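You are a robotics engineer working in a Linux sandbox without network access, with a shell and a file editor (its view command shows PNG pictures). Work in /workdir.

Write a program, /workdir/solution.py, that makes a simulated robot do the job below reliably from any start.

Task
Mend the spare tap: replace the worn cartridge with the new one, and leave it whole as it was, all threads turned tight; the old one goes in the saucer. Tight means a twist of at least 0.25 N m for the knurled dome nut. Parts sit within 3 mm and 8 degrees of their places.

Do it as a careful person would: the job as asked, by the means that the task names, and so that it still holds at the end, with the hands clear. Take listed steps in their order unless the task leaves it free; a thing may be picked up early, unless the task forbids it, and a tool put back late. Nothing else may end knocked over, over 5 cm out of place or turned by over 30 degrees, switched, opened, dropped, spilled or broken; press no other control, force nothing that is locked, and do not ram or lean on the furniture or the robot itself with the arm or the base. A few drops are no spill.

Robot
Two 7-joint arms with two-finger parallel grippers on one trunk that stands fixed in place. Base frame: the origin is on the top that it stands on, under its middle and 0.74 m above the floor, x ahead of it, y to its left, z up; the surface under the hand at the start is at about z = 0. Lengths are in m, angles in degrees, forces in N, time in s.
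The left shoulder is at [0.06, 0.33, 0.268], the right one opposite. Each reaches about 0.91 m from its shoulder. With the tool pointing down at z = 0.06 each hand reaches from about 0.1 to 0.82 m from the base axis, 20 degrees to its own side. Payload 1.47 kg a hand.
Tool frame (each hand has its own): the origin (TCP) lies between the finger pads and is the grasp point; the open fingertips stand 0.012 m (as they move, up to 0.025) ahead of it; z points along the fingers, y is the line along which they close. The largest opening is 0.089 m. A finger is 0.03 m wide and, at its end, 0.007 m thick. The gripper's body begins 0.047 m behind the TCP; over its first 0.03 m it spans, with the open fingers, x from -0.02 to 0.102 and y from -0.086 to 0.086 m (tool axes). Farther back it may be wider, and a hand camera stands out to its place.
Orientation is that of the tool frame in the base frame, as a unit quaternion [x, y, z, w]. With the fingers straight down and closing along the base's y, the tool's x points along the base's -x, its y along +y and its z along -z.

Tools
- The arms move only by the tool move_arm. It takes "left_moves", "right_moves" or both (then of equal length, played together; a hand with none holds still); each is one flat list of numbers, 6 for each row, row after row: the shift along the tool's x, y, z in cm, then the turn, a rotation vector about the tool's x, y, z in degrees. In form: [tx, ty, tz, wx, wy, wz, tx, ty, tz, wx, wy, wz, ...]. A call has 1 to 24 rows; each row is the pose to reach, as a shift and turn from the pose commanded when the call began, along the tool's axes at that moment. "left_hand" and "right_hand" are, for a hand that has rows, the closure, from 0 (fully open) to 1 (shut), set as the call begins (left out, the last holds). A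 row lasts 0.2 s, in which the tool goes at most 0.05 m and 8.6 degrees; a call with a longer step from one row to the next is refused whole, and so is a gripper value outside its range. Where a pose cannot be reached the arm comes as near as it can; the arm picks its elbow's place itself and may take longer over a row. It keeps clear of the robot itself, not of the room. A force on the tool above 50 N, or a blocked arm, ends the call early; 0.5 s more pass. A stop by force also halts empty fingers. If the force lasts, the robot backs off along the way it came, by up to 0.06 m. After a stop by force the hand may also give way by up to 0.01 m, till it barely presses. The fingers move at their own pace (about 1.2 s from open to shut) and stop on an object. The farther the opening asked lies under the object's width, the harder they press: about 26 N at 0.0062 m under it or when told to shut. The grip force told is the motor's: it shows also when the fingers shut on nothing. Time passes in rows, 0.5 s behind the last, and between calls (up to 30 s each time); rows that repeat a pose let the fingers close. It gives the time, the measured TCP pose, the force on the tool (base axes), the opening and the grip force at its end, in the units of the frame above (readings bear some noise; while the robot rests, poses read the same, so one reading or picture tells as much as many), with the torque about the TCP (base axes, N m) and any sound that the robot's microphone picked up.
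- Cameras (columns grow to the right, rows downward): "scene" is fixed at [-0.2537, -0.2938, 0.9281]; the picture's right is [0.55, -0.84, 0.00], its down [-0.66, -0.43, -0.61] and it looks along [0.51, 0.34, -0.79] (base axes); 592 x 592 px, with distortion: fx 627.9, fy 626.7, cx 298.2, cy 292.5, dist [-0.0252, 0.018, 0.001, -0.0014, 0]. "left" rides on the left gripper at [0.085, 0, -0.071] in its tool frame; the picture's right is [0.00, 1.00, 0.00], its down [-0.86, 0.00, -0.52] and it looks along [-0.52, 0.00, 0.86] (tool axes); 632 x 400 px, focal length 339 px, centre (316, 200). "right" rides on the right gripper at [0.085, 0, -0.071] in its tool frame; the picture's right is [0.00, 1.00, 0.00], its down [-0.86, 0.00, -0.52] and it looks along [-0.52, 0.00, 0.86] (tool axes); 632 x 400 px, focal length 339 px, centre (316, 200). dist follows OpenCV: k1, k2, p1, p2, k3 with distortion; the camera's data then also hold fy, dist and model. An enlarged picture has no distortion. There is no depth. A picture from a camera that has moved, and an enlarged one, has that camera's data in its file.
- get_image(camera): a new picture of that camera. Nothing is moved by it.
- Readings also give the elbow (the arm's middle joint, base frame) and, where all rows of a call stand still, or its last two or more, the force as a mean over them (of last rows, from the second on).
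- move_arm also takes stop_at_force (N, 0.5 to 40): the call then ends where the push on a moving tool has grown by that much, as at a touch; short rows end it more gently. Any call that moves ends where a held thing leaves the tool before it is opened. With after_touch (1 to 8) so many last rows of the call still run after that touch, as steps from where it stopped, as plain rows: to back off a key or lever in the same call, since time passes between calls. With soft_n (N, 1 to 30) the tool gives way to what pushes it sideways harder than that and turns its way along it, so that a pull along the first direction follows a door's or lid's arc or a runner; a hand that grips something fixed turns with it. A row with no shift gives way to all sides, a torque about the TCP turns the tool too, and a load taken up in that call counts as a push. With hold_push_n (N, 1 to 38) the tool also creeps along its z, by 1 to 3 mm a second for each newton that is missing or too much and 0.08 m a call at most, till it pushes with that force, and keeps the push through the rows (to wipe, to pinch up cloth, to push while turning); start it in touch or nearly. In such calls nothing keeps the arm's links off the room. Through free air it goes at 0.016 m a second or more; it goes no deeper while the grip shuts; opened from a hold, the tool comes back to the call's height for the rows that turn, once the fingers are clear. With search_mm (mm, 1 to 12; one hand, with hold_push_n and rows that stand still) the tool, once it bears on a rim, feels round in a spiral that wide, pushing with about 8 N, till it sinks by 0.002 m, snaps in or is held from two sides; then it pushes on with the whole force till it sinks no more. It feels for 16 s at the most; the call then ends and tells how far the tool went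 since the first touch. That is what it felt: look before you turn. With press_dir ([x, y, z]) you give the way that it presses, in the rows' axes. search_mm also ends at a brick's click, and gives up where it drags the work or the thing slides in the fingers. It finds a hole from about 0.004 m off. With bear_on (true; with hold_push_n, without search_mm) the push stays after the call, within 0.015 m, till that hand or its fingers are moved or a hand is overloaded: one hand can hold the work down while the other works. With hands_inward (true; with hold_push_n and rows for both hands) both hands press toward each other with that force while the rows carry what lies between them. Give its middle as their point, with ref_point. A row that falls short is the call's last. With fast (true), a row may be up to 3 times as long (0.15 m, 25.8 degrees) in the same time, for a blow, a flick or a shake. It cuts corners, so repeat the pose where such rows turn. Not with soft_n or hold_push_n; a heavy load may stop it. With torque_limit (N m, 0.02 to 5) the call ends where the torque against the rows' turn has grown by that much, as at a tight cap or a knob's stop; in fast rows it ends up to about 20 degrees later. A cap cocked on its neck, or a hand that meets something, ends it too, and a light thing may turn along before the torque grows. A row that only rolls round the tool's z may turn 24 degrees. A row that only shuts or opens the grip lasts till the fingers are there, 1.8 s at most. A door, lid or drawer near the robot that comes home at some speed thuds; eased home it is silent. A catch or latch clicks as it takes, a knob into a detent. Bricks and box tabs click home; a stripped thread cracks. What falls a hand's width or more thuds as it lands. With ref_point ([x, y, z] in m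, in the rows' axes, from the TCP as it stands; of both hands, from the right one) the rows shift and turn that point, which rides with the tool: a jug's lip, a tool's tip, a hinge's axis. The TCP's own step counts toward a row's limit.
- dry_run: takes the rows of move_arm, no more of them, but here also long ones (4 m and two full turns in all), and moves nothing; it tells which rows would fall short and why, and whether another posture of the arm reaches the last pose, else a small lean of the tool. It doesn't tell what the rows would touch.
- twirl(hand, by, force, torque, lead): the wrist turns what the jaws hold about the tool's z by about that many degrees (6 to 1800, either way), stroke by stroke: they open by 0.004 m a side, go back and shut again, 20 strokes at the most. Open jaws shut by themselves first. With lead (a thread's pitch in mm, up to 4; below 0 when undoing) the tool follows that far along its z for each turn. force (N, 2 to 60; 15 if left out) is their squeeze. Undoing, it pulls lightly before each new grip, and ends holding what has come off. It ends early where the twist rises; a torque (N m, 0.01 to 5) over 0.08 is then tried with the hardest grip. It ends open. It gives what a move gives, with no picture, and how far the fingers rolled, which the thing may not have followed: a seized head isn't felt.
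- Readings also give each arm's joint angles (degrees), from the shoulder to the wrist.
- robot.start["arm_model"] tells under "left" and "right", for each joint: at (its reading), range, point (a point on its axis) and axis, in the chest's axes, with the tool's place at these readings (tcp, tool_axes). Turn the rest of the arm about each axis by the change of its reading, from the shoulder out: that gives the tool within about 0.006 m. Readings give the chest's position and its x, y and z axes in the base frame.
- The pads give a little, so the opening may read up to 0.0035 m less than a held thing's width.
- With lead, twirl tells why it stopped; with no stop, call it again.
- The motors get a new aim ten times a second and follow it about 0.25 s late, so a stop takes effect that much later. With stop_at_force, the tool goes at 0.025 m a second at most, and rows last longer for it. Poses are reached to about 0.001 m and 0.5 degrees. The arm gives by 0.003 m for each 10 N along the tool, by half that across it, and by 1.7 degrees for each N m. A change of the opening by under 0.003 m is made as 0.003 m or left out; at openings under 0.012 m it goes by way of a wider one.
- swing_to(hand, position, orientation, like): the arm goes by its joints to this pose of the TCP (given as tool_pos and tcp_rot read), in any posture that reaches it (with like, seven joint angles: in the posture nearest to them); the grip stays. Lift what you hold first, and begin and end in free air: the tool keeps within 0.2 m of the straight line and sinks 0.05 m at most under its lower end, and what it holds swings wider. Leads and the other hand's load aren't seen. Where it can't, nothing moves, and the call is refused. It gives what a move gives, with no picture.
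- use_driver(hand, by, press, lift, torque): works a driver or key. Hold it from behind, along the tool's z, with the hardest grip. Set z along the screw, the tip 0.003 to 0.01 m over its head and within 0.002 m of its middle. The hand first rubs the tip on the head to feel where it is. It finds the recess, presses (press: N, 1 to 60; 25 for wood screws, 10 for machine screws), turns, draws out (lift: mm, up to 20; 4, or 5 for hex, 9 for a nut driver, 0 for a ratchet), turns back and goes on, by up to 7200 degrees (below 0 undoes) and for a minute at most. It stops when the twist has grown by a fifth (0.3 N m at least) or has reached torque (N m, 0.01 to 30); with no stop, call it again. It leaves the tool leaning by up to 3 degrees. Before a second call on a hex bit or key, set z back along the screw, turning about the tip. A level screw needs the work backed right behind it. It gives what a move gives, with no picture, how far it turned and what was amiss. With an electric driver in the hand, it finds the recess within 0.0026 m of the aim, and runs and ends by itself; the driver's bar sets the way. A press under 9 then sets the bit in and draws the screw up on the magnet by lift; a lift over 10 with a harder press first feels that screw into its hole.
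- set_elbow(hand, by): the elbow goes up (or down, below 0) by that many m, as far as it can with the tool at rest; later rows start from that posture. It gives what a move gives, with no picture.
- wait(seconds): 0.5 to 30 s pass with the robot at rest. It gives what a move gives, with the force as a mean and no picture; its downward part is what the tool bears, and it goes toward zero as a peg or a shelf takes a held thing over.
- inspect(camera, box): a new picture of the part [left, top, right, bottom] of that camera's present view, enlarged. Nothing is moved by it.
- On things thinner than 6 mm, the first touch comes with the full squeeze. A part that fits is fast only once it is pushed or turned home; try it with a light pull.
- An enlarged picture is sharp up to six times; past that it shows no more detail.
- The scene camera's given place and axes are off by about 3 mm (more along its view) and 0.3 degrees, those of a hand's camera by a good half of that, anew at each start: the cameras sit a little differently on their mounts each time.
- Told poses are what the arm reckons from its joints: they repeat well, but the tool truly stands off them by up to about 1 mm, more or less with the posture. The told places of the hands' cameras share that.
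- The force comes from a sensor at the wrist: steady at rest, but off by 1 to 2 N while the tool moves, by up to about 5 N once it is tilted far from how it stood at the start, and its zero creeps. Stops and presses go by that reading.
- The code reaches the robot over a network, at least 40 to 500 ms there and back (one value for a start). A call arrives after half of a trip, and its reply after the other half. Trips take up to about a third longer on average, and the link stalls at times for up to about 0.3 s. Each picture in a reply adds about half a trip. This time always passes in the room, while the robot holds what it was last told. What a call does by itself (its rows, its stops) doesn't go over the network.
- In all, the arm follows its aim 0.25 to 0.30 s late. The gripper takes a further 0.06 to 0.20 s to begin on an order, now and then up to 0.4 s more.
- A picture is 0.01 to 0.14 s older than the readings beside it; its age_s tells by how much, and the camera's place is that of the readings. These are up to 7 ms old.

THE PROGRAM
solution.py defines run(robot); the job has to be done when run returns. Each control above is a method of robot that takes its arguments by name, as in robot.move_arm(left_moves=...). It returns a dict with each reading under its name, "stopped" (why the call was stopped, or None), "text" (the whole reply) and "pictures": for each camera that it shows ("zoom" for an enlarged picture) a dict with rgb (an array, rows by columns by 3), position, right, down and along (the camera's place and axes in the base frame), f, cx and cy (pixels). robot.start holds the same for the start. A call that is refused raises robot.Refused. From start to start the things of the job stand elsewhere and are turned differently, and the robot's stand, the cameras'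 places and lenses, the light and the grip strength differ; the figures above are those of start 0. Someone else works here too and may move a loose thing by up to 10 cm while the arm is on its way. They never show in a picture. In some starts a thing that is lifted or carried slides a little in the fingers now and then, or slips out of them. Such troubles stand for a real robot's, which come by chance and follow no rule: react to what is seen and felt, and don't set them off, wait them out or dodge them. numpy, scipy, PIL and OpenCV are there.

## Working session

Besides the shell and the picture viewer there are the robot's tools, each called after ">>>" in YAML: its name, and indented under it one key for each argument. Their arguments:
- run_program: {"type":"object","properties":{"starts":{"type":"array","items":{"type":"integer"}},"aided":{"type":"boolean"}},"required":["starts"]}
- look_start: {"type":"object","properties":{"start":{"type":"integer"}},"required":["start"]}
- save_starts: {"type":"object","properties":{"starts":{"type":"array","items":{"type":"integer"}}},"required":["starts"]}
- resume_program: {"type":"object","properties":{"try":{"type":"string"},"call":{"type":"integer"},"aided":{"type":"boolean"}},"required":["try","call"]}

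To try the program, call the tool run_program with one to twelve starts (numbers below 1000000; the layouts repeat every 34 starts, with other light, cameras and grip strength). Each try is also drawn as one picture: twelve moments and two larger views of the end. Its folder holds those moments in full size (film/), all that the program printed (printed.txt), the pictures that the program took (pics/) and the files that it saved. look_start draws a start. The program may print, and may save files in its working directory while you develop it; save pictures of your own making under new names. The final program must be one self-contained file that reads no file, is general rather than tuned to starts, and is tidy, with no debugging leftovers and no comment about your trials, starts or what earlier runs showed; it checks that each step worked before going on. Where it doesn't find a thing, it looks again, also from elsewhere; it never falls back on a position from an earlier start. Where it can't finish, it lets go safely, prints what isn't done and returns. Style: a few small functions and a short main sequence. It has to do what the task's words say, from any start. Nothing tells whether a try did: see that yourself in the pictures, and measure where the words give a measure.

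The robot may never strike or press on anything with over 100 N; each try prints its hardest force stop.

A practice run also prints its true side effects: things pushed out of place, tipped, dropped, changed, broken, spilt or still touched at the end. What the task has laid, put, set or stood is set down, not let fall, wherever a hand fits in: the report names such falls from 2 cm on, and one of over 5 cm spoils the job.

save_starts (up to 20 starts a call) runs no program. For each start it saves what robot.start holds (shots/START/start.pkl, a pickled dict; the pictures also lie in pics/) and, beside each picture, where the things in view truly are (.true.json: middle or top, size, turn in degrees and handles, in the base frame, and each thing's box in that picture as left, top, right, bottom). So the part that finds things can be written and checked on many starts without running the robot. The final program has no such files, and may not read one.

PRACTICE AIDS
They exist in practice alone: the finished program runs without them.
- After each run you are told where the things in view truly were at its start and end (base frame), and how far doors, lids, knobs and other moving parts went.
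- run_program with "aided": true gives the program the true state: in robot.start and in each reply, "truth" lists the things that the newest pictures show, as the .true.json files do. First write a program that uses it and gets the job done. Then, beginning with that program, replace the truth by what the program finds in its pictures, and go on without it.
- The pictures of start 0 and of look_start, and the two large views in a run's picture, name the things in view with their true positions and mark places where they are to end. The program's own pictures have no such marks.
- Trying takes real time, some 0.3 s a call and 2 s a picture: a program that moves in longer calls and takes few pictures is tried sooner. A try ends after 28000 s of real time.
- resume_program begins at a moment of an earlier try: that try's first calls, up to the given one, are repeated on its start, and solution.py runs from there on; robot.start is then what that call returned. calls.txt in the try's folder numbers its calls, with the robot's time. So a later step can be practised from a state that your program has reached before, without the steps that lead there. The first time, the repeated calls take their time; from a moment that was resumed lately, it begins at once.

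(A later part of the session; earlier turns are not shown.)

```bash
cd /workdir && cat dev/arm.py dev/bench.py
```

```text
# ---------------------------------------------------------------- the arms

class Arm:
    """One arm: finds clear postures and ways, and runs them."""

    def __init__(self, bench, side):
        self.bench, self.side = bench, side
        self.chain = Chain(bench.state["arm_model"][side], np.array(bench.state["chest position"]))
        self.aim = self.pose  # the pose last commanded
        self.holds, self.grip = None, None  # the part in the jaws, and the tool's pose in its frame
        self.at_tap = None  # the posture in which the tap was measured

    def __getitem__(self, reading):
        return np.array(self.bench.state[f"{self.side}_{reading}"])

    @property
    def pose(self):
        return frame(self["tool_pos"], Rot.from_quat(self["tcp_rot"]).as_matrix())

    @property
    def q(self):
        return np.radians(self["joint angles"])

    def hand(self, opening=None):
        """Balls of the gripper and of what it holds."""
        balls = hand_balls(self["opening"] if opening is None else opening)
        return np.vstack([balls, carried(inv(self.grip), PARTS[self.holds].balls)]) if self.holds else balls

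    def bulk(self):
        centres, radii, _ = self.chain.outline(self.q[None], self.hand())
        return np.vstack([np.c_[centres[0], radii], self.chain.column])

    def room(self, q, hand, over=None, alone=False):
        """Least gaps (2, n) to the robot itself and to the bench, leaving out what stands under the point `over`."""
        centres, radii, link = self.chain.outline(q, hand)
        near, far, free = link <= 1, link >= 4, link >= 2
        own = norm(centres[:, near, None] - centres[:, None, far], axis=3) - radii[near, None] - radii[far]
        rest = np.vstack([MAST] + [arm.chain.column if alone else arm.bulk() for arm in self.bench.arms if arm is not self])
        robot = [own.min((1, 2)), gaps(centres, radii, rest), gaps(centres[:, free], radii[free], self.chain.column)]
        return np.array([np.min(robot, 0), self.bench.room(centres[:, free], radii[free], over)])

    def postures(self, goals, opening, rise=RISE, seeds=60, like=None, alone=False):
        """Hover postures from which the hand can come down on a goal, best first: (cost, goal's number, posture)."""
        goals, which = np.array(goals), np.repeat(range(len(goals)), seeds)
        q = np.radians(RANDOM.uniform([-170, -80, -170, 60, -170, -90, -170], [170, 60, 170, 170, 170, 130, 170], (len(which), 7)))
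        q[::6, :6] = (self.q if like is None else like)[:6]
        low, good = self.chain.solve(goals[which], q)
        if not good.any():
            return []
        which, low = which[good], low[good]
        middle = self.chain.solve(up(rise / 2) @ goals[which], low, 10)[0]
        high, good = self.chain.solve(up(rise) @ goals[which], middle, 10)
        gap = np.min([self.room(q, hand_balls(opening), goals[0, :3, 3], alone) for q in (low, middle, high)], 0)
        slack = self.chain.slack(np.array([low, high])).min(0)
        elbow = self.chain.frames(low)[:, 2, 2] @ np.r_[self.chain.point[3], 1]
        cost = ((np.maximum(0, 0.04 - gap) / 0.012) ** 2).sum(0) + np.maximum(0, 2 - slack / 10) ** 2 + 8 * (0.57 - elbow)
        cost += norm(high - low, axis=1) + 0.2 * norm(high - self.q, axis=1) + 30 * (1 + goals[which, 2, 2])
        if like is not None:
            cost += norm((high - like)[:, :6], axis=1)
        good &= (gap.min(0) > 0.002) & (slack > 3)
        return [(cost[k], which[k], high[k]) for k in np.argsort(cost) if good[k]]

    def route(self, goal):
        """Postures on a clear way through the air to the goal posture."""
        hand, ends = self.hand(), np.array([self.q, goal])
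        lean = np.cos(np.radians(50 if self.holds else 110))
        end_room = self.room(ends, hand)[..., None, :] - 0.003

        def clear(q):
            need = np.minimum(0.03, (end_room + 0.02 * cdist(q, ends)).min(-1))
            return (self.room(q, hand) > need).all(0) & (-self.chain.poses(q)[:, 2, 2] > lean)

        nodes = [self.chain.solve(up(height) @ self.chain.poses(ends), ends, 12)[0] for height in (0.06, 0.12, 0.2)]
        for spread in (0.15, 0.3, 0.6, 1.0):
            middle = ends[0] + np.clip(RANDOM.uniform(-0.5, 1.5, (150, 1)), 0, 1) * (ends[1] - ends[0])
            nodes.append(middle + RANDOM.normal(0, spread, (150, 7)))
        nodes = np.vstack(nodes)
        nodes = np.vstack([ends, nodes[clear(nodes) & (self.chain.slack(nodes) > 3)]])
        weight = np.array([1, 1.5, 1, 1, 0.7, 0.7, 0.4])
        cost, tried = cdist(nodes * weight, nodes * weight) + 0.5, set()
        for _ in range(400):
            before, way = dijkstra(cost, indices=1, return_predecessors=True)[1], [0]
            while before[way[-1]] >= 0:
                way.append(before[way[-1]])
            if way == [0]:
                break
            for a, b in set(zip(way, way[1:])) - tried:
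                if not clear(np.linspace(nodes[a], nodes[b], 3 + int(abs(nodes[a] - nodes[b]).max() / 0.06))).all():
                    cost[a, b] = cost[b, a] = np.inf
                    break
                tried.add((a, b))
            else:
                return nodes[way[1:]]
        raise Blocked(f"the {self.side} arm finds no clear way")

    def swing(self, q, pose=None):
        """Go to the posture by the joints, in legs short enough for the robot to take them as they are."""
        line = self.chain.poses(np.linspace(self.q, q, 11))
        track = line[:, :3, 3]
        if (norm(track - np.linspace(track[0], track[-1], 11), axis=1).max() > 0.12
                or track[:, 2].min() < track[[0, -1], 2].min() - 0.03):
            self.swing((self.q + q) / 2)
            return self.swing(q, pose)
        pose = line[-1] if pose is None else pose
        reply = self.bench.call("swing_to", hand=self.side, position=pose[:3, 3].tolist(), like=np.degrees(q).tolist(),
                                orientation=Rot.from_matrix(pose[:3, :3]).as_quat().tolist())
        self.aim = self.pose if reply["stopped"] else pose
        if reply["stopped"]:
            raise Trouble(f"the {self.side} arm was stopped on its way")

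    def travel(self, q, pose=None):
        for via in self.route(q)[:-1]:
            self.swing(via)
        self.swing(q, pose)

    def approach(self, goals, opening, rise=RISE, like=None):
        """Hover over whichever of the goal poses is best to reach, and return its number."""
        failed = []
        for seeds in (60, 300):
            for _, k, q in self.postures(goals, opening, rise, seeds, like):
                if len(failed) > 6 or any(norm(q - other) < 0.5 for other in failed):
                    continue
                try:
                    self.travel(q, up(rise) @ goals[k])
                    if self.reaches(goals[k]):
                        return k
                except Blocked:
                    pass
                failed.append(q)
        raise Blocked(f"the {self.side} arm cannot get there")

    def reaches(self, goal):
        shift, spin = step_between(self.aim, goal)
        return "short" not in self.bench.call("dry_run", **{f"{self.side}_moves": np.r_[100 * shift, spin].tolist()})["text"]

    def rows(self, rows, **options):
        reply = self.bench.call("move_arm", **{f"{self.side}_moves": np.ravel(rows).tolist()}, **options)
        last = frame(np.array(rows[-1][:3]) / 100, Rot.from_rotvec(rows[-1][3:], degrees=True).as_matrix())
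        self.aim = self.pose if reply["stopped"] or "hold_push_n" in options else self.aim @ last
        return reply

    def move(self, goal, step=0.02, **options):
        """Go straight to the pose, `step` a row."""
        while True:
            shift, spin = step_between(self.aim, goal)
            count = int(np.ceil(max(norm(shift) / step, norm(spin) / 8, 1)))
            reply = self.rows([np.r_[100 * shift, spin] * k / count for k in range(1, min(count, 24) + 1)], **options)
            if count <= 24 or reply["stopped"]:
                return reply

    def roll(self, degrees, sink=0.0, step=24, **options):
        count = int(np.ceil(abs(degrees) / step)) or 1
        return self.rows([[0, 0, 100 * sink * k / count, 0, 0, degrees * k / count] for k in range(1, count + 1)], **options)

    def jaws(self, opening):
        self.rows([[0.0] * 6], **{f"{self.side}_hand": float(np.clip(1 - opening / WIDE, 0, 1))})

    def rolled(self, q, degrees):
        """The posture with the hand rolled about its z by the last joint alone."""
        return q + np.multiply.outer(np.radians(degrees), np.eye(7)[6]) * np.sign(self.chain.axis[6] @ self.chain.tool[:3, 2])

    def free_roll(self, opening):
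        """How far the hand may roll either way from where it stands, in degrees."""
        turns = np.arange(-350, 351, 5)
        q = self.rolled(self.q, turns)
        gap = self.room(q, hand_balls(opening), self.pose[:3, 3])
        barred = (gap < np.minimum(0.015, gap[:, turns == 0] - 0.002)).any(0) | (abs(q[:, 6]) > np.radians(168))
        return turns[barred & (turns < 0)].max() + 5, turns[barred & (turns > 0)].min() - 5


# ---------------------------------------------------------------- the bench

CELL = 0.01
CELLS = np.stack(np.meshgrid(np.arange(-0.3, 0.7, CELL), np.arange(-0.7, 0.8, CELL), [0.0], indexing="ij"), -1)[:, :, 0]


def at_cells(grid, points):
    """The map's values under the points."""
    index = np.rint((points[..., :2] - CELLS[0, 0, :2]) / CELL).astype(int).clip(0, np.array(grid.shape) - 1)
    return grid[index[..., 0], index[..., 1]]


def distance_to(cells):
    return ndimage.distance_transform_edt(~cells) * CELL


class Bench:
    """The link to the robot, and what is known of the things round it."""

    def __init__(self, robot):
        self.robot, self.state = robot, dict(robot.start)
        self.arms = [Arm(self, side) for side in ("right", "left")]
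        self.places = {}  # the pose of each part that is not in a hand
        self.mounts = {camera: np.eye(4) for camera in ("scene", "left", "right")}  # corrections to the cameras' poses
        self.woods = {}  # the bench top's colour in each camera
        self.bare = np.zeros(CELLS.shape[:2], bool)  # where the top was seen bare
        self.low = self.bare.copy()  # where the top or the floor was seen
        self.open = np.zeros(CELLS.shape[:2])  # distance to anything that may be tall

    def call(self, control, **arguments):
        try:
            reply = getattr(self.robot, control)(**arguments)
        except self.robot.Refused as refusal:
            raise Blocked(f"{control} was refused: {refusal}")
        self.state.update(reply)
        return reply

    def picture(self, camera):
        """A new picture, which also adds to the map."""
        data = self.call("get_image", camera=camera)["pictures"][camera]
        ahead = (abs(CELLS[..., 0] - 0.17) < 0.12) & (abs(CELLS[..., 1]) < 0.3)
        view = Picture(data, self.mounts[camera], CELLS[self.bare | ahead], self.woods.get(camera))
        self.woods[camera] = view.wood
        for seen, colour in ((self.bare, "wood"), (self.low, "warm")):
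            seen |= view.sample(ndimage.binary_opening(view.masks[colour], np.ones((5, 5))), CELLS)
        self.chart()
        return view

    def zoom(self, camera, view, point, radius):
        """An enlarged picture of the surroundings of a point in the camera's present view."""
        half = np.clip(radius * view.scale(point), 33, view.size.min() / 2 - 1)
        middle = np.clip(view.project(point), half, view.size - half - 1)
        box = np.r_[middle - half, middle + half].round().astype(int).tolist()
        return Picture(self.call("inspect", camera=camera, box=box)["pictures"]["zoom"], self.mounts[camera], wood=view.wood)

    def things(self):
        return np.vstack([[(9, 9, 9, 0)]] + [carried(place, PARTS[name].balls) for name, place in self.places.items()])

    def beside(self, balls):
        """How far each cell of the map lies from the balls, seen from above."""
        return (cdist(CELLS[..., :2].reshape(-1, 2), balls[:, :2]) - balls[:, 3]).min(1).reshape(self.bare.shape)

    def chart(self):
        """Whatever hides a wide patch of the top, and is not known, may be tall."""
        known = self.beside(np.vstack([self.things(), MAST[MAST[:, 2] < 0.12]] + [arm.chain.column for arm in self.arms])) < 0.04
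        self.open = distance_to(ndimage.binary_opening(~(self.low | known), np.ones((5, 5))))

    def room(self, centres, radii, over=None):
        """Least gap from each set of balls to the bench and what stands on it."""
        things, x, z = self.things(), centres[..., 0], centres[..., 2]
        free = [np.maximum(at_cells(self.open, centres), z - TALL), x + 0.26, 0.58 - x]
        if over is None:
            free.append(z)
        else:
            things = things[norm(things[:, :2] - over[:2], axis=1) > 0.025]
        return np.minimum((np.min(free, 0) - radii).min(1), gaps(centres, radii, things))

    def free_spots(self, arms):
        """Points of the bare top with room round them that the arms reach with ease, best first."""
        edge = distance_to(ndimage.binary_opening(~self.bare, np.ones((2, 2))))
        clear = np.minimum(self.beside(np.vstack([self.things(), MAST])), self.open)
        merit = np.minimum(edge, 0.09) + np.minimum(clear, 0.13) - 0.1 * norm(CELLS - self.places["tap"][:3, 3], axis=2)
        for arm in arms:
            merit -= np.maximum(0, abs(norm(CELLS - arm.chain.column[0, :3], axis=2) - 0.42) - 0.15)
        merit[(edge < 0.045) | (clear < 0.06)] = -9
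        while merit.max() > -9:
            spot = CELLS[np.unravel_index(merit.argmax(), merit.shape)]
            merit[norm(CELLS - spot, axis=2) < 0.05] = -9
            yield spot
```

```bash
cd /workdir && cat dev/job.py dev/aid.py
```

```text
# ---------------------------------------------------------------- looking round

def look_down(arm, x, y):
    """Hold the hand's camera over a point of the bench, looking straight down."""
    arm.approach([standing(x, y, 0.52, 180) @ DOWN @ turn("y", 31) @ frame((-0.085, 0, 0.071))], arm["opening"], rise=0)


def measure(bench, camera, view, name):
    """Find the part in the view and measure it in an enlarged picture; its pose, or None."""
    old = bench.places.get(name)
    if name == "handle":
        height = old[2, 3] + DOTS[0, 2]
        rough = find_dots(view, height)[0]
        middle = apply(old if rough is None else rough, DOTS).mean(0)
        return find_dots(bench.zoom(camera, view, middle, 0.025), height)[0]
    pose, score = find_shape(view, name)
    if score < 0.35:
        return None
    if name in ("tap", "saucer"):
        return pose
    close = bench.zoom(camera, view, apply(pose, (0, 0, 0.025)), 0.04)
    fine, score = find_shape(close, name, 0.0005)
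    pose = fine if score > 0.3 else pose
    if name == "nut":
        return pose @ turn("z", yaw_of(old))
    yaw = find_lug(close, pose)
    if yaw is None:
        dx, dy = pose[:2, 3] - view.pose[:2, 3]
        unmoved = old is not None and norm(old[:2, 3] - pose[:2, 3]) < 0.008
        yaw = yaw_of(old) if unmoved else np.degrees(np.arctan2(dy, dx))
    return pose @ turn("z", yaw)


def survey(bench):
    """Find the tap, the saucer and the new cartridge, from further places if need be."""
    wanted = ("tap", "saucer", "new cartridge")
    for x, y in ((0.2, 0.18), (0.27, 0.42), (0.12, 0.12)):
        for arm in sorted(bench.arms, key=lambda arm: abs(arm.pose[1, 3])):
            arm.jaws(0.015)
            try:
                look_down(arm, x, y if arm.side == "left" else -y)
            except Blocked:
                pass
        views = {camera: bench.picture(camera) for camera in ("left", "right", "scene")}
        for name in wanted:
            for camera in sorted(views, key=lambda camera: (camera == "scene") - find_shape(views[camera], name)[1]):
                pose = measure(bench, camera, views[camera], name)
                if pose is not None and name == "tap":
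                    height = PARTS["handle"].seat[2, 3] + DOTS[0, 2]
                    pose = find_dots(bench.zoom(camera, views[camera], apply(pose, (0, 0, height)), 0.04), height)[0]
                if pose is not None:
                    bench.places[name] = pose
                    break
        if all(name in bench.places for name in wanted):
            set_tap(bench, bench.places["tap"])
            return bench.chart()
    raise Trouble("not found: " + ", ".join(name for name in wanted if name not in bench.places))


def set_tap(bench, handle):
    bench.places["tap"] = handle @ inv(PARTS["handle"].seat)
    for name in ("handle", "nut", "worn cartridge"):
        bench.places[name] = seat_of(bench, name)


def seat_of(bench, name):
    return bench.places["tap"] @ PARTS[name].seat


def choose_arm(bench):
    """The arm that has most room at the tap, the cartridge and the saucer."""
    def cost(arm):
        goals = [[bench.places[name] @ grip for grip in PARTS[name].grips] for name in ("nut", "new cartridge")]
        goals.append([bench.places["saucer"] @ grip for grip in CARTRIDGE.grips])
        ways = [arm.postures(poses, opening, alone=True) for poses, opening in zip(goals, (0.065, 0.03, 0.03))]
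        return sum(way[0][0] if way else penalty for way, penalty in zip(ways, (99, 20, 40)))

    return min(bench.arms, key=cost)


def make_way(arm):
    """Park the other arm."""
    for other in arm.bench.arms:
        if other is not arm and norm(other.pose[:3, 3] - other.chain.poses(PARKED[None])[0, :3, 3]) > 0.02:
            other.travel(PARKED)


def calibrate(arm):
    """Look at the handle's dots with the wrist rolled several ways: this tells how the camera sits, and where the tap is."""
    bench, handle = arm.bench, arm.bench.places["handle"]
    arm.jaws(0.065)
    arm.approach([handle @ grip for grip in PARTS["handle"].grips], 0.065)
    arm.at_tap, hover, sights = arm.q, arm.aim, []
    low, high = arm.free_roll(0.065)
    first = max(low, min(-120, high - 240))
    for roll in (first, min(high, first + 120), min(high, first + 240), None):
        if roll is None:
            arm.swing(arm.at_tap, hover)
            arm.move(up(-0.055) @ hover, stop_at_force=8)
        else:
            arm.swing(arm.rolled(arm.at_tap, roll), hover @ turn("z", roll))
        close = bench.zoom(arm.side, bench.picture(arm.side), apply(handle, DOTS).mean(0), 0.015)
        pixels = find_dots(close, apply(handle, DOTS)[0, 2])[1]
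        if pixels is not None:
            sights.append((close, pixels))
    arm.move(hover)
    if len(sights) < 2:
        raise Trouble("the handle's dots were not seen")

    def poses(v):
        return frame(v[:3], Rot.from_rotvec(v[3:6]).as_matrix()), handle @ standing(*v[6:])

    def errors(v):
        mount, place = poses(v)
        off = [(view.project(apply(place, DOTS), view.told @ mount) - pixels) / view.scale(place[:3, 3]) for view, pixels in sights]
        return np.r_[np.ravel(off) / 0.0001, v / [0.002, 0.002, 0.002, 0.003, 0.003, 0.003, 1, 1, 0.0007, 99]]

    bench.mounts[arm.side], handle = poses(least_squares(errors, np.zeros(10), x_scale="jac").x)
    set_tap(bench, handle)


# ---------------------------------------------------------------- handling

def on_bench(place):
    return place[2, 3] < 0.05


def take_hold(arm, name, grips=None):
    """Hover over the part, see where it stands now, come down and shut the jaws on it."""
    bench, part = arm.bench, PARTS[name]
    grips, opening = grips or part.grips, part.width + 0.018
    arm.jaws(opening)
    for _ in range(5):
        place = planned = bench.places[name]
        grip = grips[arm.approach([place @ grip for grip in grips], opening, like=None if on_bench(place) else arm.at_tap)]
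        if on_bench(place):
            place = measure(bench, arm.side, bench.picture(arm.side), name)
            if place is None:
                raise Trouble(f"the {name} is not where it was")
            bench.places[name] = place
        shift, spin = step_between(planned, place)
        if norm(shift) < 0.012 and norm(spin) < 15:
            break
    else:
        raise Trouble(f"the {name} was never found twice in one place")
    arm.move(up(0.05) @ place @ grip)
    if arm.move(place @ grip, stop_at_force=8)["stopped"]:
        raise Trouble(f"the fingers met something on the way down to the {name}")
    arm.jaws(0)
    arm.holds, arm.grip = name, inv(bench.places.pop(name)) @ arm.pose
    check_hold(arm)


def check_hold(arm):
    if abs(arm["opening"] - PARTS[arm.holds].width) > 0.003:
        name, arm.holds = arm.holds, None
        raise Trouble(f"the {name} is not in the jaws")


def lift(arm):
    """Draw the part straight up, slowly at first."""
    start = arm.pose
    if arm.move(up(0.03) @ start, step=0.004, stop_at_force=20)["stopped"]:
        raise Trouble(f"the {arm.holds} does not come up")
    arm.move(up(RISE) @ start)
    check_hold(arm)


def carry_over(arm, places, like=None):
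    """Bring the held part over one of the places, and return that one."""
    place = places[arm.approach([place @ arm.grip for place in places], PARTS[arm.holds].width + 0.018, like=like)]
    check_hold(arm)
    return place


def feel_down(arm, place, start, force=3):
    """Lower the held part toward the place till it touches; how far above the place it then is."""
    goal = place @ arm.grip
    if not arm.move(up(start) @ goal, stop_at_force=6)["stopped"]:
        if not arm.move(up(-0.006) @ goal, step=0.0015, stop_at_force=force)["stopped"]:
            return -np.inf
    return arm.pose[2, 3] - goal[2, 3]


def let_go(arm, place):
    name, arm.holds = arm.holds, None
    arm.bench.places[name] = place
    arm.jaws(PARTS[name].width + 0.018)
    arm.move(up(RISE) @ arm.pose)


def set_down(arm, place):
    """Lower the part that hovers over the place, and let go if it meets the surface there."""
    if abs(feel_down(arm, place, 0.008)) > 0.012:
        arm.move(up(RISE) @ place @ arm.grip)
        return False
    let_go(arm, place)
    return True


def put_aside(arm, arms=None):
    """Stand the held part on a free spot of the bench."""
    for _, spot in zip(range(6), arm.bench.free_spots(arms or [arm])):
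        try:
            place = carry_over(arm, [standing(*spot, yaw) for yaw in range(0, 360, 45)])
        except Blocked:
            continue
        if set_down(arm, place):
            return
    raise Trouble(f"there is no free spot for the {arm.holds}")


def insert(arm, mouth, within):
    """Lower the held part into its seat; where it catches on the mouth, feel round for the way in."""
    seat = carry_over(arm, [seat_of(arm.bench, arm.holds)], arm.at_tap)
    height = feel_down(arm, seat, mouth + 0.006)
    if height > within:
        arm.rows([[0.0] * 6] * 3, hold_push_n=10, search_mm=4, press_dir=(-arm.pose[2, :3]).tolist())
        height = arm.pose[2, 3] - (seat @ arm.grip)[2, 3]
    if not -0.004 < height < within:
        arm.move(up(RISE) @ seat @ arm.grip, step=0.005)
        raise Trouble(f"the {arm.holds} does not go in")
    return seat


def wind_back(arm, way):
    """Open, roll back as far as there is room, and shut again; how far the hand can then roll that way."""
    opening, pose = PARTS["nut"].width + 0.014, arm.pose
    arm.jaws(opening)
    low, high = arm.free_roll(opening)
    back = min(high, low + 300) if way < 0 else max(low, high - 300)
    arm.roll(back, sink=arm.aim[2, 3] - pose[2, 3])
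    arm.jaws(0)
    check_hold(arm)
    return way * min(high - low, 300)


# ---------------------------------------------------------------- the steps

def take_off_handle(arm):
    take_hold(arm, "handle")
    lift(arm)
    put_aside(arm)


def take_off_nut(arm):
    take_hold(arm, "nut")
    turned = 0
    while turned < 10 * 360:
        stroke = wind_back(arm, -1)
        arm.roll(stroke, sink=PITCH * stroke / 360)
        turned -= stroke
        if turned > 2 * 360:
            start = arm.aim
            if not arm.move(up(0.008) @ start, step=0.0015, stop_at_force=4)["stopped"]:
                arm.grip = up(PARTS["nut"].grips[0][2, 3]) @ DOWN
                lift(arm)
                return put_aside(arm)
            arm.move(start)
    raise Trouble("the nut does not come undone")


def scrap_worn(arm):
    bench = arm.bench
    take_hold(arm, "worn cartridge", CARTRIDGE.grips[:4])
    lift(arm)
    for _ in range(4):
        planned = bench.places["saucer"]
        place = carry_over(arm, [planned @ up(0.004) @ turn("z", yaw) for yaw in range(0, 360, 45)])
        seen = measure(bench, arm.side, bench.picture(arm.side), "saucer")
        if seen is None:
            raise Trouble("the saucer is not where it was")
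        bench.places["saucer"] = seen
        if norm(seen[:2, 3] - planned[:2, 3]) < 0.012 and set_down(arm, place):
            return
    raise Trouble("the worn cartridge could not be set in the saucer")


def fit_new(arm):
    take_hold(arm, "new cartridge")
    lift(arm)
    let_go(arm, insert(arm, 0.029, 0.003))


def screw_on_nut(arm):
    take_hold(arm, "nut")
    lift(arm)
    seat = seat_of(arm.bench, "nut")
    seat = carry_over(arm, [seat @ turn("z", yaw) for yaw in range(0, 360, 45)], arm.at_tap)
    feel_down(arm, seat, 0.028)
    turned = 0
    while turned < 8 * 360:
        stroke = wind_back(arm, 1)
        arm.move(up(-0.0012) @ arm.aim)
        turned += stroke
        if arm.roll(stroke, sink=PITCH * stroke / 360, torque_limit=0.2)["stopped"]:
            break
    else:
        raise Trouble("the nut does not come tight")
    for _ in range(3):
        arm.roll(4, step=1)
    let_go(arm, seat)


def fit_handle(arm):
    take_hold(arm, "handle")
    lift(arm)
    seat = insert(arm, 0.018, 0.004)
    grip = arm.grip
    let_go(arm, seat)
    arm.jaws(0)
    arm.move(up(0.034) @ seat @ grip, stop_at_force=6)
    arm.move(up(0.022) @ seat @ grip, step=0.002, stop_at_force=4)
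    arm.rows([[0.0] * 6] * 8, hold_push_n=26)
    arm.move(up(RISE) @ seat @ grip)


def run(robot):
    bench = Bench(robot)
    survey(bench)
    arm = choose_arm(bench)
    make_way(arm)
    calibrate(arm)
    for step in (take_off_handle, take_off_nut, scrap_worn, fit_new, screw_on_nut, fit_handle):
        step(arm)
    arm.move(up(0.08) @ arm.aim)
    bench.picture(arm.side)


# ---- dev only
import pickle, time, traceback
np.set_printoptions(precision=4, suppress=True, linewidth=200)
LOG, TEXT = [], []
TRUE_NAMES = {"handle": "tap handle", "nut": "knurled dome nut", "saucer": "scrap tray"}
def note(*a):
    TEXT.append(' '.join(str(x) for x in a))
_call = Bench.call
def logged_call(self, control, **kw):
    t = time.process_time()
    try:
        r = _call(self, control, **kw)
    except Blocked as e:
        LOG.append(dict(control=control, kw=kw, refused=str(e))); note(len(LOG), control, 'REFUSED', e); raise
    e = {k: v for k, v in self.state.items() if k not in ('pictures', 'arm_model')}
    e['pics'] = {c: {k: v for k, v in p.items() if k != 'rgb'} for c, p in (r.get('pictures') or {}).items()}
    e.update(control=control, kw=kw, places={k: v.copy() for k, v in self.places.items()}, tag=TAG[0],
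             holds={a.side: (a.holds, a.grip) for a in self.arms}, mounts={k: v.copy() for k, v in self.mounts.items()})
    LOG.append(e)
    side = kw.get('hand') or ('left' if 'left_moves' in kw else 'right' if 'right_moves' in kw else None)
    extra = ' | '.join(l for l in r['text'].split('\n') if l and not l.startswith(('left_', 'right_', 'chest', 'time', 'left joints', 'right joints', 'stopped in')))
    if side and control != 'dry_run':
        a = [a for a in self.arms if a.side == side][0]
        opts = {k: v for k, v in kw.items() if not k.endswith('moves') and k not in ('hand', 'position', 'orientation', 'like')}
        note(len(LOG), '%.1f' % r['time_s'], control, side[0], opts or '', 'p', a['tool_pos'], 'yaw %.1f' % yaw_of(a.pose), 'F', a['wrist_force'], 'Tz', a['torque'][2], 'o', a['opening'], 'g', a['grip_force'],
             'q', a['joint angles'].round().astype(int), ('STOP ' + str(r['stopped'])[:90]) if r['stopped'] else '', extra[:300])
    else:
        note(len(LOG), control, kw.get('camera', ''), TAG[0], extra[:260] if control == 'dry_run' else '')
    return r
Bench.call = logged_call
TAG = ['']
_route = Arm.route
def logged_route(self, goal):
    t = time.process_time()
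    try:
        way = _route(self, goal)
    except Blocked:
        note('  route FAILED', self.side, np.degrees(self.q).round(), np.degrees(goal).round(), self.room(np.array([self.q, goal]), self.hand()).round(3).tolist(), '%.1f s' % (time.process_time() - t)); raise
    note('  route', self.side, len(way), 'legs; room', self.room(np.array([self.q, goal]), self.hand()).round(3).tolist(), '%.1f s' % (time.process_time() - t))
    return way
Arm.route = logged_route
def true_place(bench, name):
    for t in bench.state.get('truth') or []:
        if t['name'] == TRUE_NAMES.get(name, name) or t['name'] == name:
            return place_of(name, t)
def place_of(name, t):
    if name == 'saucer':
        c = t.get('top') or t['centre']; return standing(c[0], c[1], 0, 0)
    yaw = t['yaw'] + (180 if name == 'handle' else -90 if 'cartridge' in name else 0)
    off = 0.035 if name == 'handle' else 0.0015 if 'cartridge' in name else 0
    return standing(t['centre'][0], t['centre'][1], t['foot_top_z'][0], yaw) @ frame((-off, 0, 0))
def tagged(fn):
    def inner(*a, **k):
        old = TAG[0]; TAG[0] = fn.__name__ + ':' + next((x for x in a[1:] if isinstance(x, str) and x in PARTS), '')
        note('##', TAG[0])
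        try: return fn(*a, **k)
        except Trouble as e: note('## trouble', e); raise
        finally: TAG[0] = old
    return inner
for _n in 'survey calibrate take_hold lift carry_over put_aside insert take_off_handle take_off_nut scrap_worn fit_new screw_on_nut fit_handle'.split():
    if _n in globals(): globals()[_n] = tagged(globals()[_n])
_check = check_hold
def check_hold(arm):
    if arm.holds and (arm.holds != 'nut' or TAG[0].split(':')[0] in ('lift', 'carry_over', 'take_hold')):
        old = TAG[0]; TAG[0] = 'inhand ' + old.split(':')[0] + ' ' + arm.holds
        arm.bench.call('get_image', camera=arm.side); TAG[0] = old
        t = [t for t in arm.bench.state.get('truth') or [] if t['name'] == TRUE_NAMES.get(arm.holds, arm.holds)]
        if t:
            P = place_of(arm.holds, t[0]); B = arm.pose @ inv(arm.grip); d = arm.pose[:3, :3].T @ (P[:3, 3] - B[:3, 3])
            note('   in hand', arm.holds, 'true-believed (tool axes, mm)', (d * 1000).round(1), 'yaw %.1f' % ((yaw_of(P) - yaw_of(B) + 180) % 360 - 180), 'tilt', t[0]['tilt'])
    _check(arm)
_measure = measure
def measure(bench, camera, view, name):
    pose = _measure(bench, camera, view, name); P = true_place(bench, 'handle' if name == 'tap' else name)
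    note('   measured', name, camera, None if pose is None else (pose[:2, 3].round(4), round(yaw_of(pose), 1)), 'true', None if P is None else (P[:3, 3].round(4), round(yaw_of(P), 1)))
    return pose
_set_tap = set_tap
def set_tap(bench, handle):
    _set_tap(bench, handle); note('   tap', bench.places['tap'][:3, 3], round(yaw_of(handle), 2), {k: v[:3, 3] * 1000 for k, v in bench.mounts.items()})
_run = run
def run(robot):
    LOG.clear(); TEXT.clear(); t = time.process_time()
    try:
        _run(robot)
    except Exception:
        note(traceback.format_exc()); print(traceback.format_exc()[-700:])
    pickle.dump(dict(log=LOG, start={k: v for k, v in robot.start.items() if k != 'pictures'}), open('log.pkl', 'wb'))
    open('log.txt', 'w').write('\n'.join(TEXT))
    print('calls', len(LOG), 'sim', [e for e in LOG if 'time_s' in e][-1]['time_s'] if LOG else 0, 'cpu %.0f' % (time.process_time() - t))
```

```bash
cd /workdir && cat dev/see.py
```

```text
# ---------------------------------------------------------------- seeing

class Picture:
    """A picture with its camera, and its colours as logs of their ratio to the bench top's."""

    def __init__(self, data, mount, bare=None, wood=None):
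        self.told = frame(data["position"], np.c_[data["right"], data["down"], data["along"]])
        self.pose = self.told @ mount
        self.focal, self.centre = np.array([data["f"], data.get("fy", data["f"])]), np.array([data["cx"], data["cy"]])
        rgb = cv2.GaussianBlur(np.asarray(data["rgb"], np.float32), (0, 0), 1) + 3
        if "dist" in data:
            matrix = np.c_[np.diag([*self.focal, 1])[:, :2], [*self.centre, 1]]
            rgb = np.maximum(cv2.undistort(rgb, matrix, np.array(data["dist"])), 3)
        self.size = np.array(rgb.shape[1::-1])
        self.wood = wood
        if bare is not None:
            colours = self.sample(rgb, bare)
            colours = colours[colours[:, 2] < 0.88 * colours[:, 0]]
            self.wood = np.median(colours, 0) if len(colours) > 30 or wood is None else wood
        r, g, b = np.log(rgb / self.wood).transpose(2, 0, 1)
        red, blue, light = r - g, b - g, (r + g + b) / 3
        warm, violet = (blue - red < 0.15) & (light > -1), blue + 0.5 * red
        self.masks = {"warm": warm, "wood": warm & (abs(red + 0.5 * blue) < 0.065), "red": red > 0.3,
                      "blue": (violet > 0.38) & (red < -0.05), "teal": (violet < 0.38) & (blue > 0.3) & (red < -0.22),
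                      "dark": (light < -0.45) & (blue - red > 0.12) | (light < -1.1)}
        self.redness = r - b

    def project(self, points, pose=None):
        local = apply(inv(self.pose if pose is None else pose), points)
        return local[..., :2] / np.maximum(local[..., 2:], 1e-3) * self.focal + self.centre

    def onto(self, pixel, height):
        """Where the pixel's ray meets the level plane at that height."""
        ray = self.pose[:3, :3] @ np.r_[(pixel - self.centre) / self.focal, 1]
        return self.pose[:3, 3] + ray * (height - self.pose[2, 3]) / min(ray[2], -1e-3)

    def scale(self, point):
        """Pixels to the metre there."""
        return self.focal[0] / max(apply(inv(self.pose), point)[2], 1e-3)

    def sample(self, image, points):
        """The image's values at the points; zero for those out of view."""
        pixels = self.project(points).round().astype(int).clip(-1, self.size) + 1
        return np.pad(image, [(1, 1), (1, 1), (0, 0)][:image.ndim])[pixels[..., 1], pixels[..., 0]]

    def blobs(self, mask, join=0):
        """The pixels (column, row) of each patch of the mask; patches within `join` pixels count as one."""
        labels = ndimage.label(cv2.dilate(mask.astype(np.uint8), np.ones((join + 1, join + 1))))[0] * mask
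        return [np.c_[columns, rows] for rows, columns in ndimage.value_indices(labels, ignore_value=0).values() if len(rows) > 8]


COMPASS = np.array([np.cos(np.linspace(0, 2 * np.pi, 49)[1:]), np.sin(np.linspace(0, 2 * np.pi, 49)[1:])])


def fit_outline(view, pixels, shape, pose_of, guess, slack):
    """Fit a convex shape round the pixels, of which some may be hidden: its pose and the share of its outline that agrees."""
    extent = (cv2.convexHull(pixels.astype(np.int32))[:, 0] @ COMPASS).max(0) + 0.5
    unit = max(slack * view.scale(pose_of(guess)[:3, 3]), 1.2)

    def excess(values):
        return (extent - (view.project(apply(pose_of(values), shape)) @ COMPASS).max(0)) / unit

    def errors(values):
        over = excess(values)
        return np.where(over > 0, over, -np.sqrt(np.log1p(over ** 2)))

    values = least_squares(errors, guess, x_scale="jac", max_nfev=40).x
    return pose_of(values), np.mean(abs(excess(values)) < 1.5) - np.mean(excess(values) > 3)


def find_shape(view, name, slack=0.002):
    """The part's pose on the bench by its colour and outline, with a score up to 1."""
    part, found = PARTS[name], [(None, 0)]
    for pixels in view.blobs(view.masks[part.colour], 2):
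        middle = view.onto(pixels.mean(0), part.shape[:, 2].mean())
        outline = view.project(part.shape + middle * (1, 1, 0)).astype(np.float32)
        if not 0.25 < len(pixels) / max(cv2.contourArea(cv2.convexHull(outline)), 1) < 1.4 or abs(middle).max() > 0.75:
            continue
        for yaw in (0, 60, 120) if name == "tap" else (0,):
            pose, agree = fit_outline(view, pixels, part.shape, lambda v: standing(v[0], v[1], 0, yaw + sum(v[2:])),
                                      [*middle[:2], 1.0][:2 + (name == "tap")], slack)
            around = apply(pose, part.shape * (1.3, 1.3, 1))
            around = around[~view.sample(view.masks[part.colour], around)]
            found.append((pose, agree * min(1, 2 * view.sample(view.masks["warm"], around).sum() / max(len(around), 1))))
    return max(found, key=lambda candidate: candidate[1])


def find_dots(view, height):
    """The handle's pose by its red and blue dots, which lie at that height, and their pixels."""
    span = int(0.006 * view.scale(view.onto(view.size / 2, height))) | 1
    disc, dots = cv2.getStructuringElement(cv2.MORPH_ELLIPSE, (span, span)), []
    for sign in (1, -1):
        peaks = cv2.morphologyEx(sign * view.redness, cv2.MORPH_TOPHAT, disc)
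        dots.append([])
        for pixels in view.blobs(peaks > 0.2):
            weights = peaks[pixels[:, 1], pixels[:, 0]]
            pixels = pixels[weights > 0.5 * np.percentile(weights, 90)]
            point = view.onto(pixels.mean(0), height)
            if 0.0022 < 4 * np.sqrt(np.linalg.eigvalsh(np.cov(pixels.T, bias=True))[1]) / view.scale(point) < 0.0052:
                dots[-1].append((weights.mean(), pixels.mean(0), point))
    pairs = [(min(red[0], blue[0]), red, blue) for red in dots[0] for blue in dots[1]
             if abs(norm(red[2] - blue[2]) - 2 * DOTS[0, 1]) < 0.0012]
    if not pairs:
        return None, None
    _, red, blue = max(pairs, key=lambda pair: pair[0])
    (x, y, _), (dx, dy, _) = (red[2] + blue[2]) / 2, red[2] - blue[2]
    return standing(x, y, height - DOTS[0, 2], np.degrees(np.arctan2(-dx, dy))), np.array([red[1], blue[1]])


def find_lug(view, pose):
    """How far about its axis, in degrees, the lug of a cartridge at that pose lies from the pose's x, if it shows."""
    yaws = np.arange(-180, 180, 2)
    ring = apply(pose, LUG[0] * np.c_[np.cos(np.radians(yaws)), np.sin(np.radians(yaws)), 0 * yaws] + (0, 0, LUG[1]))
    scale, found = view.scale(pose[:3, 3]), []
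    for pixels in view.blobs(view.masks["red"]):
        off = norm(view.project(ring) - pixels.mean(0), axis=1) / scale
        if off.min() < 0.004 and 3e-6 < len(pixels) / scale ** 2 < 1e-4:
            found.append((len(pixels), yaws[off.argmin()]))
    return max(found)[1] if found else None
```

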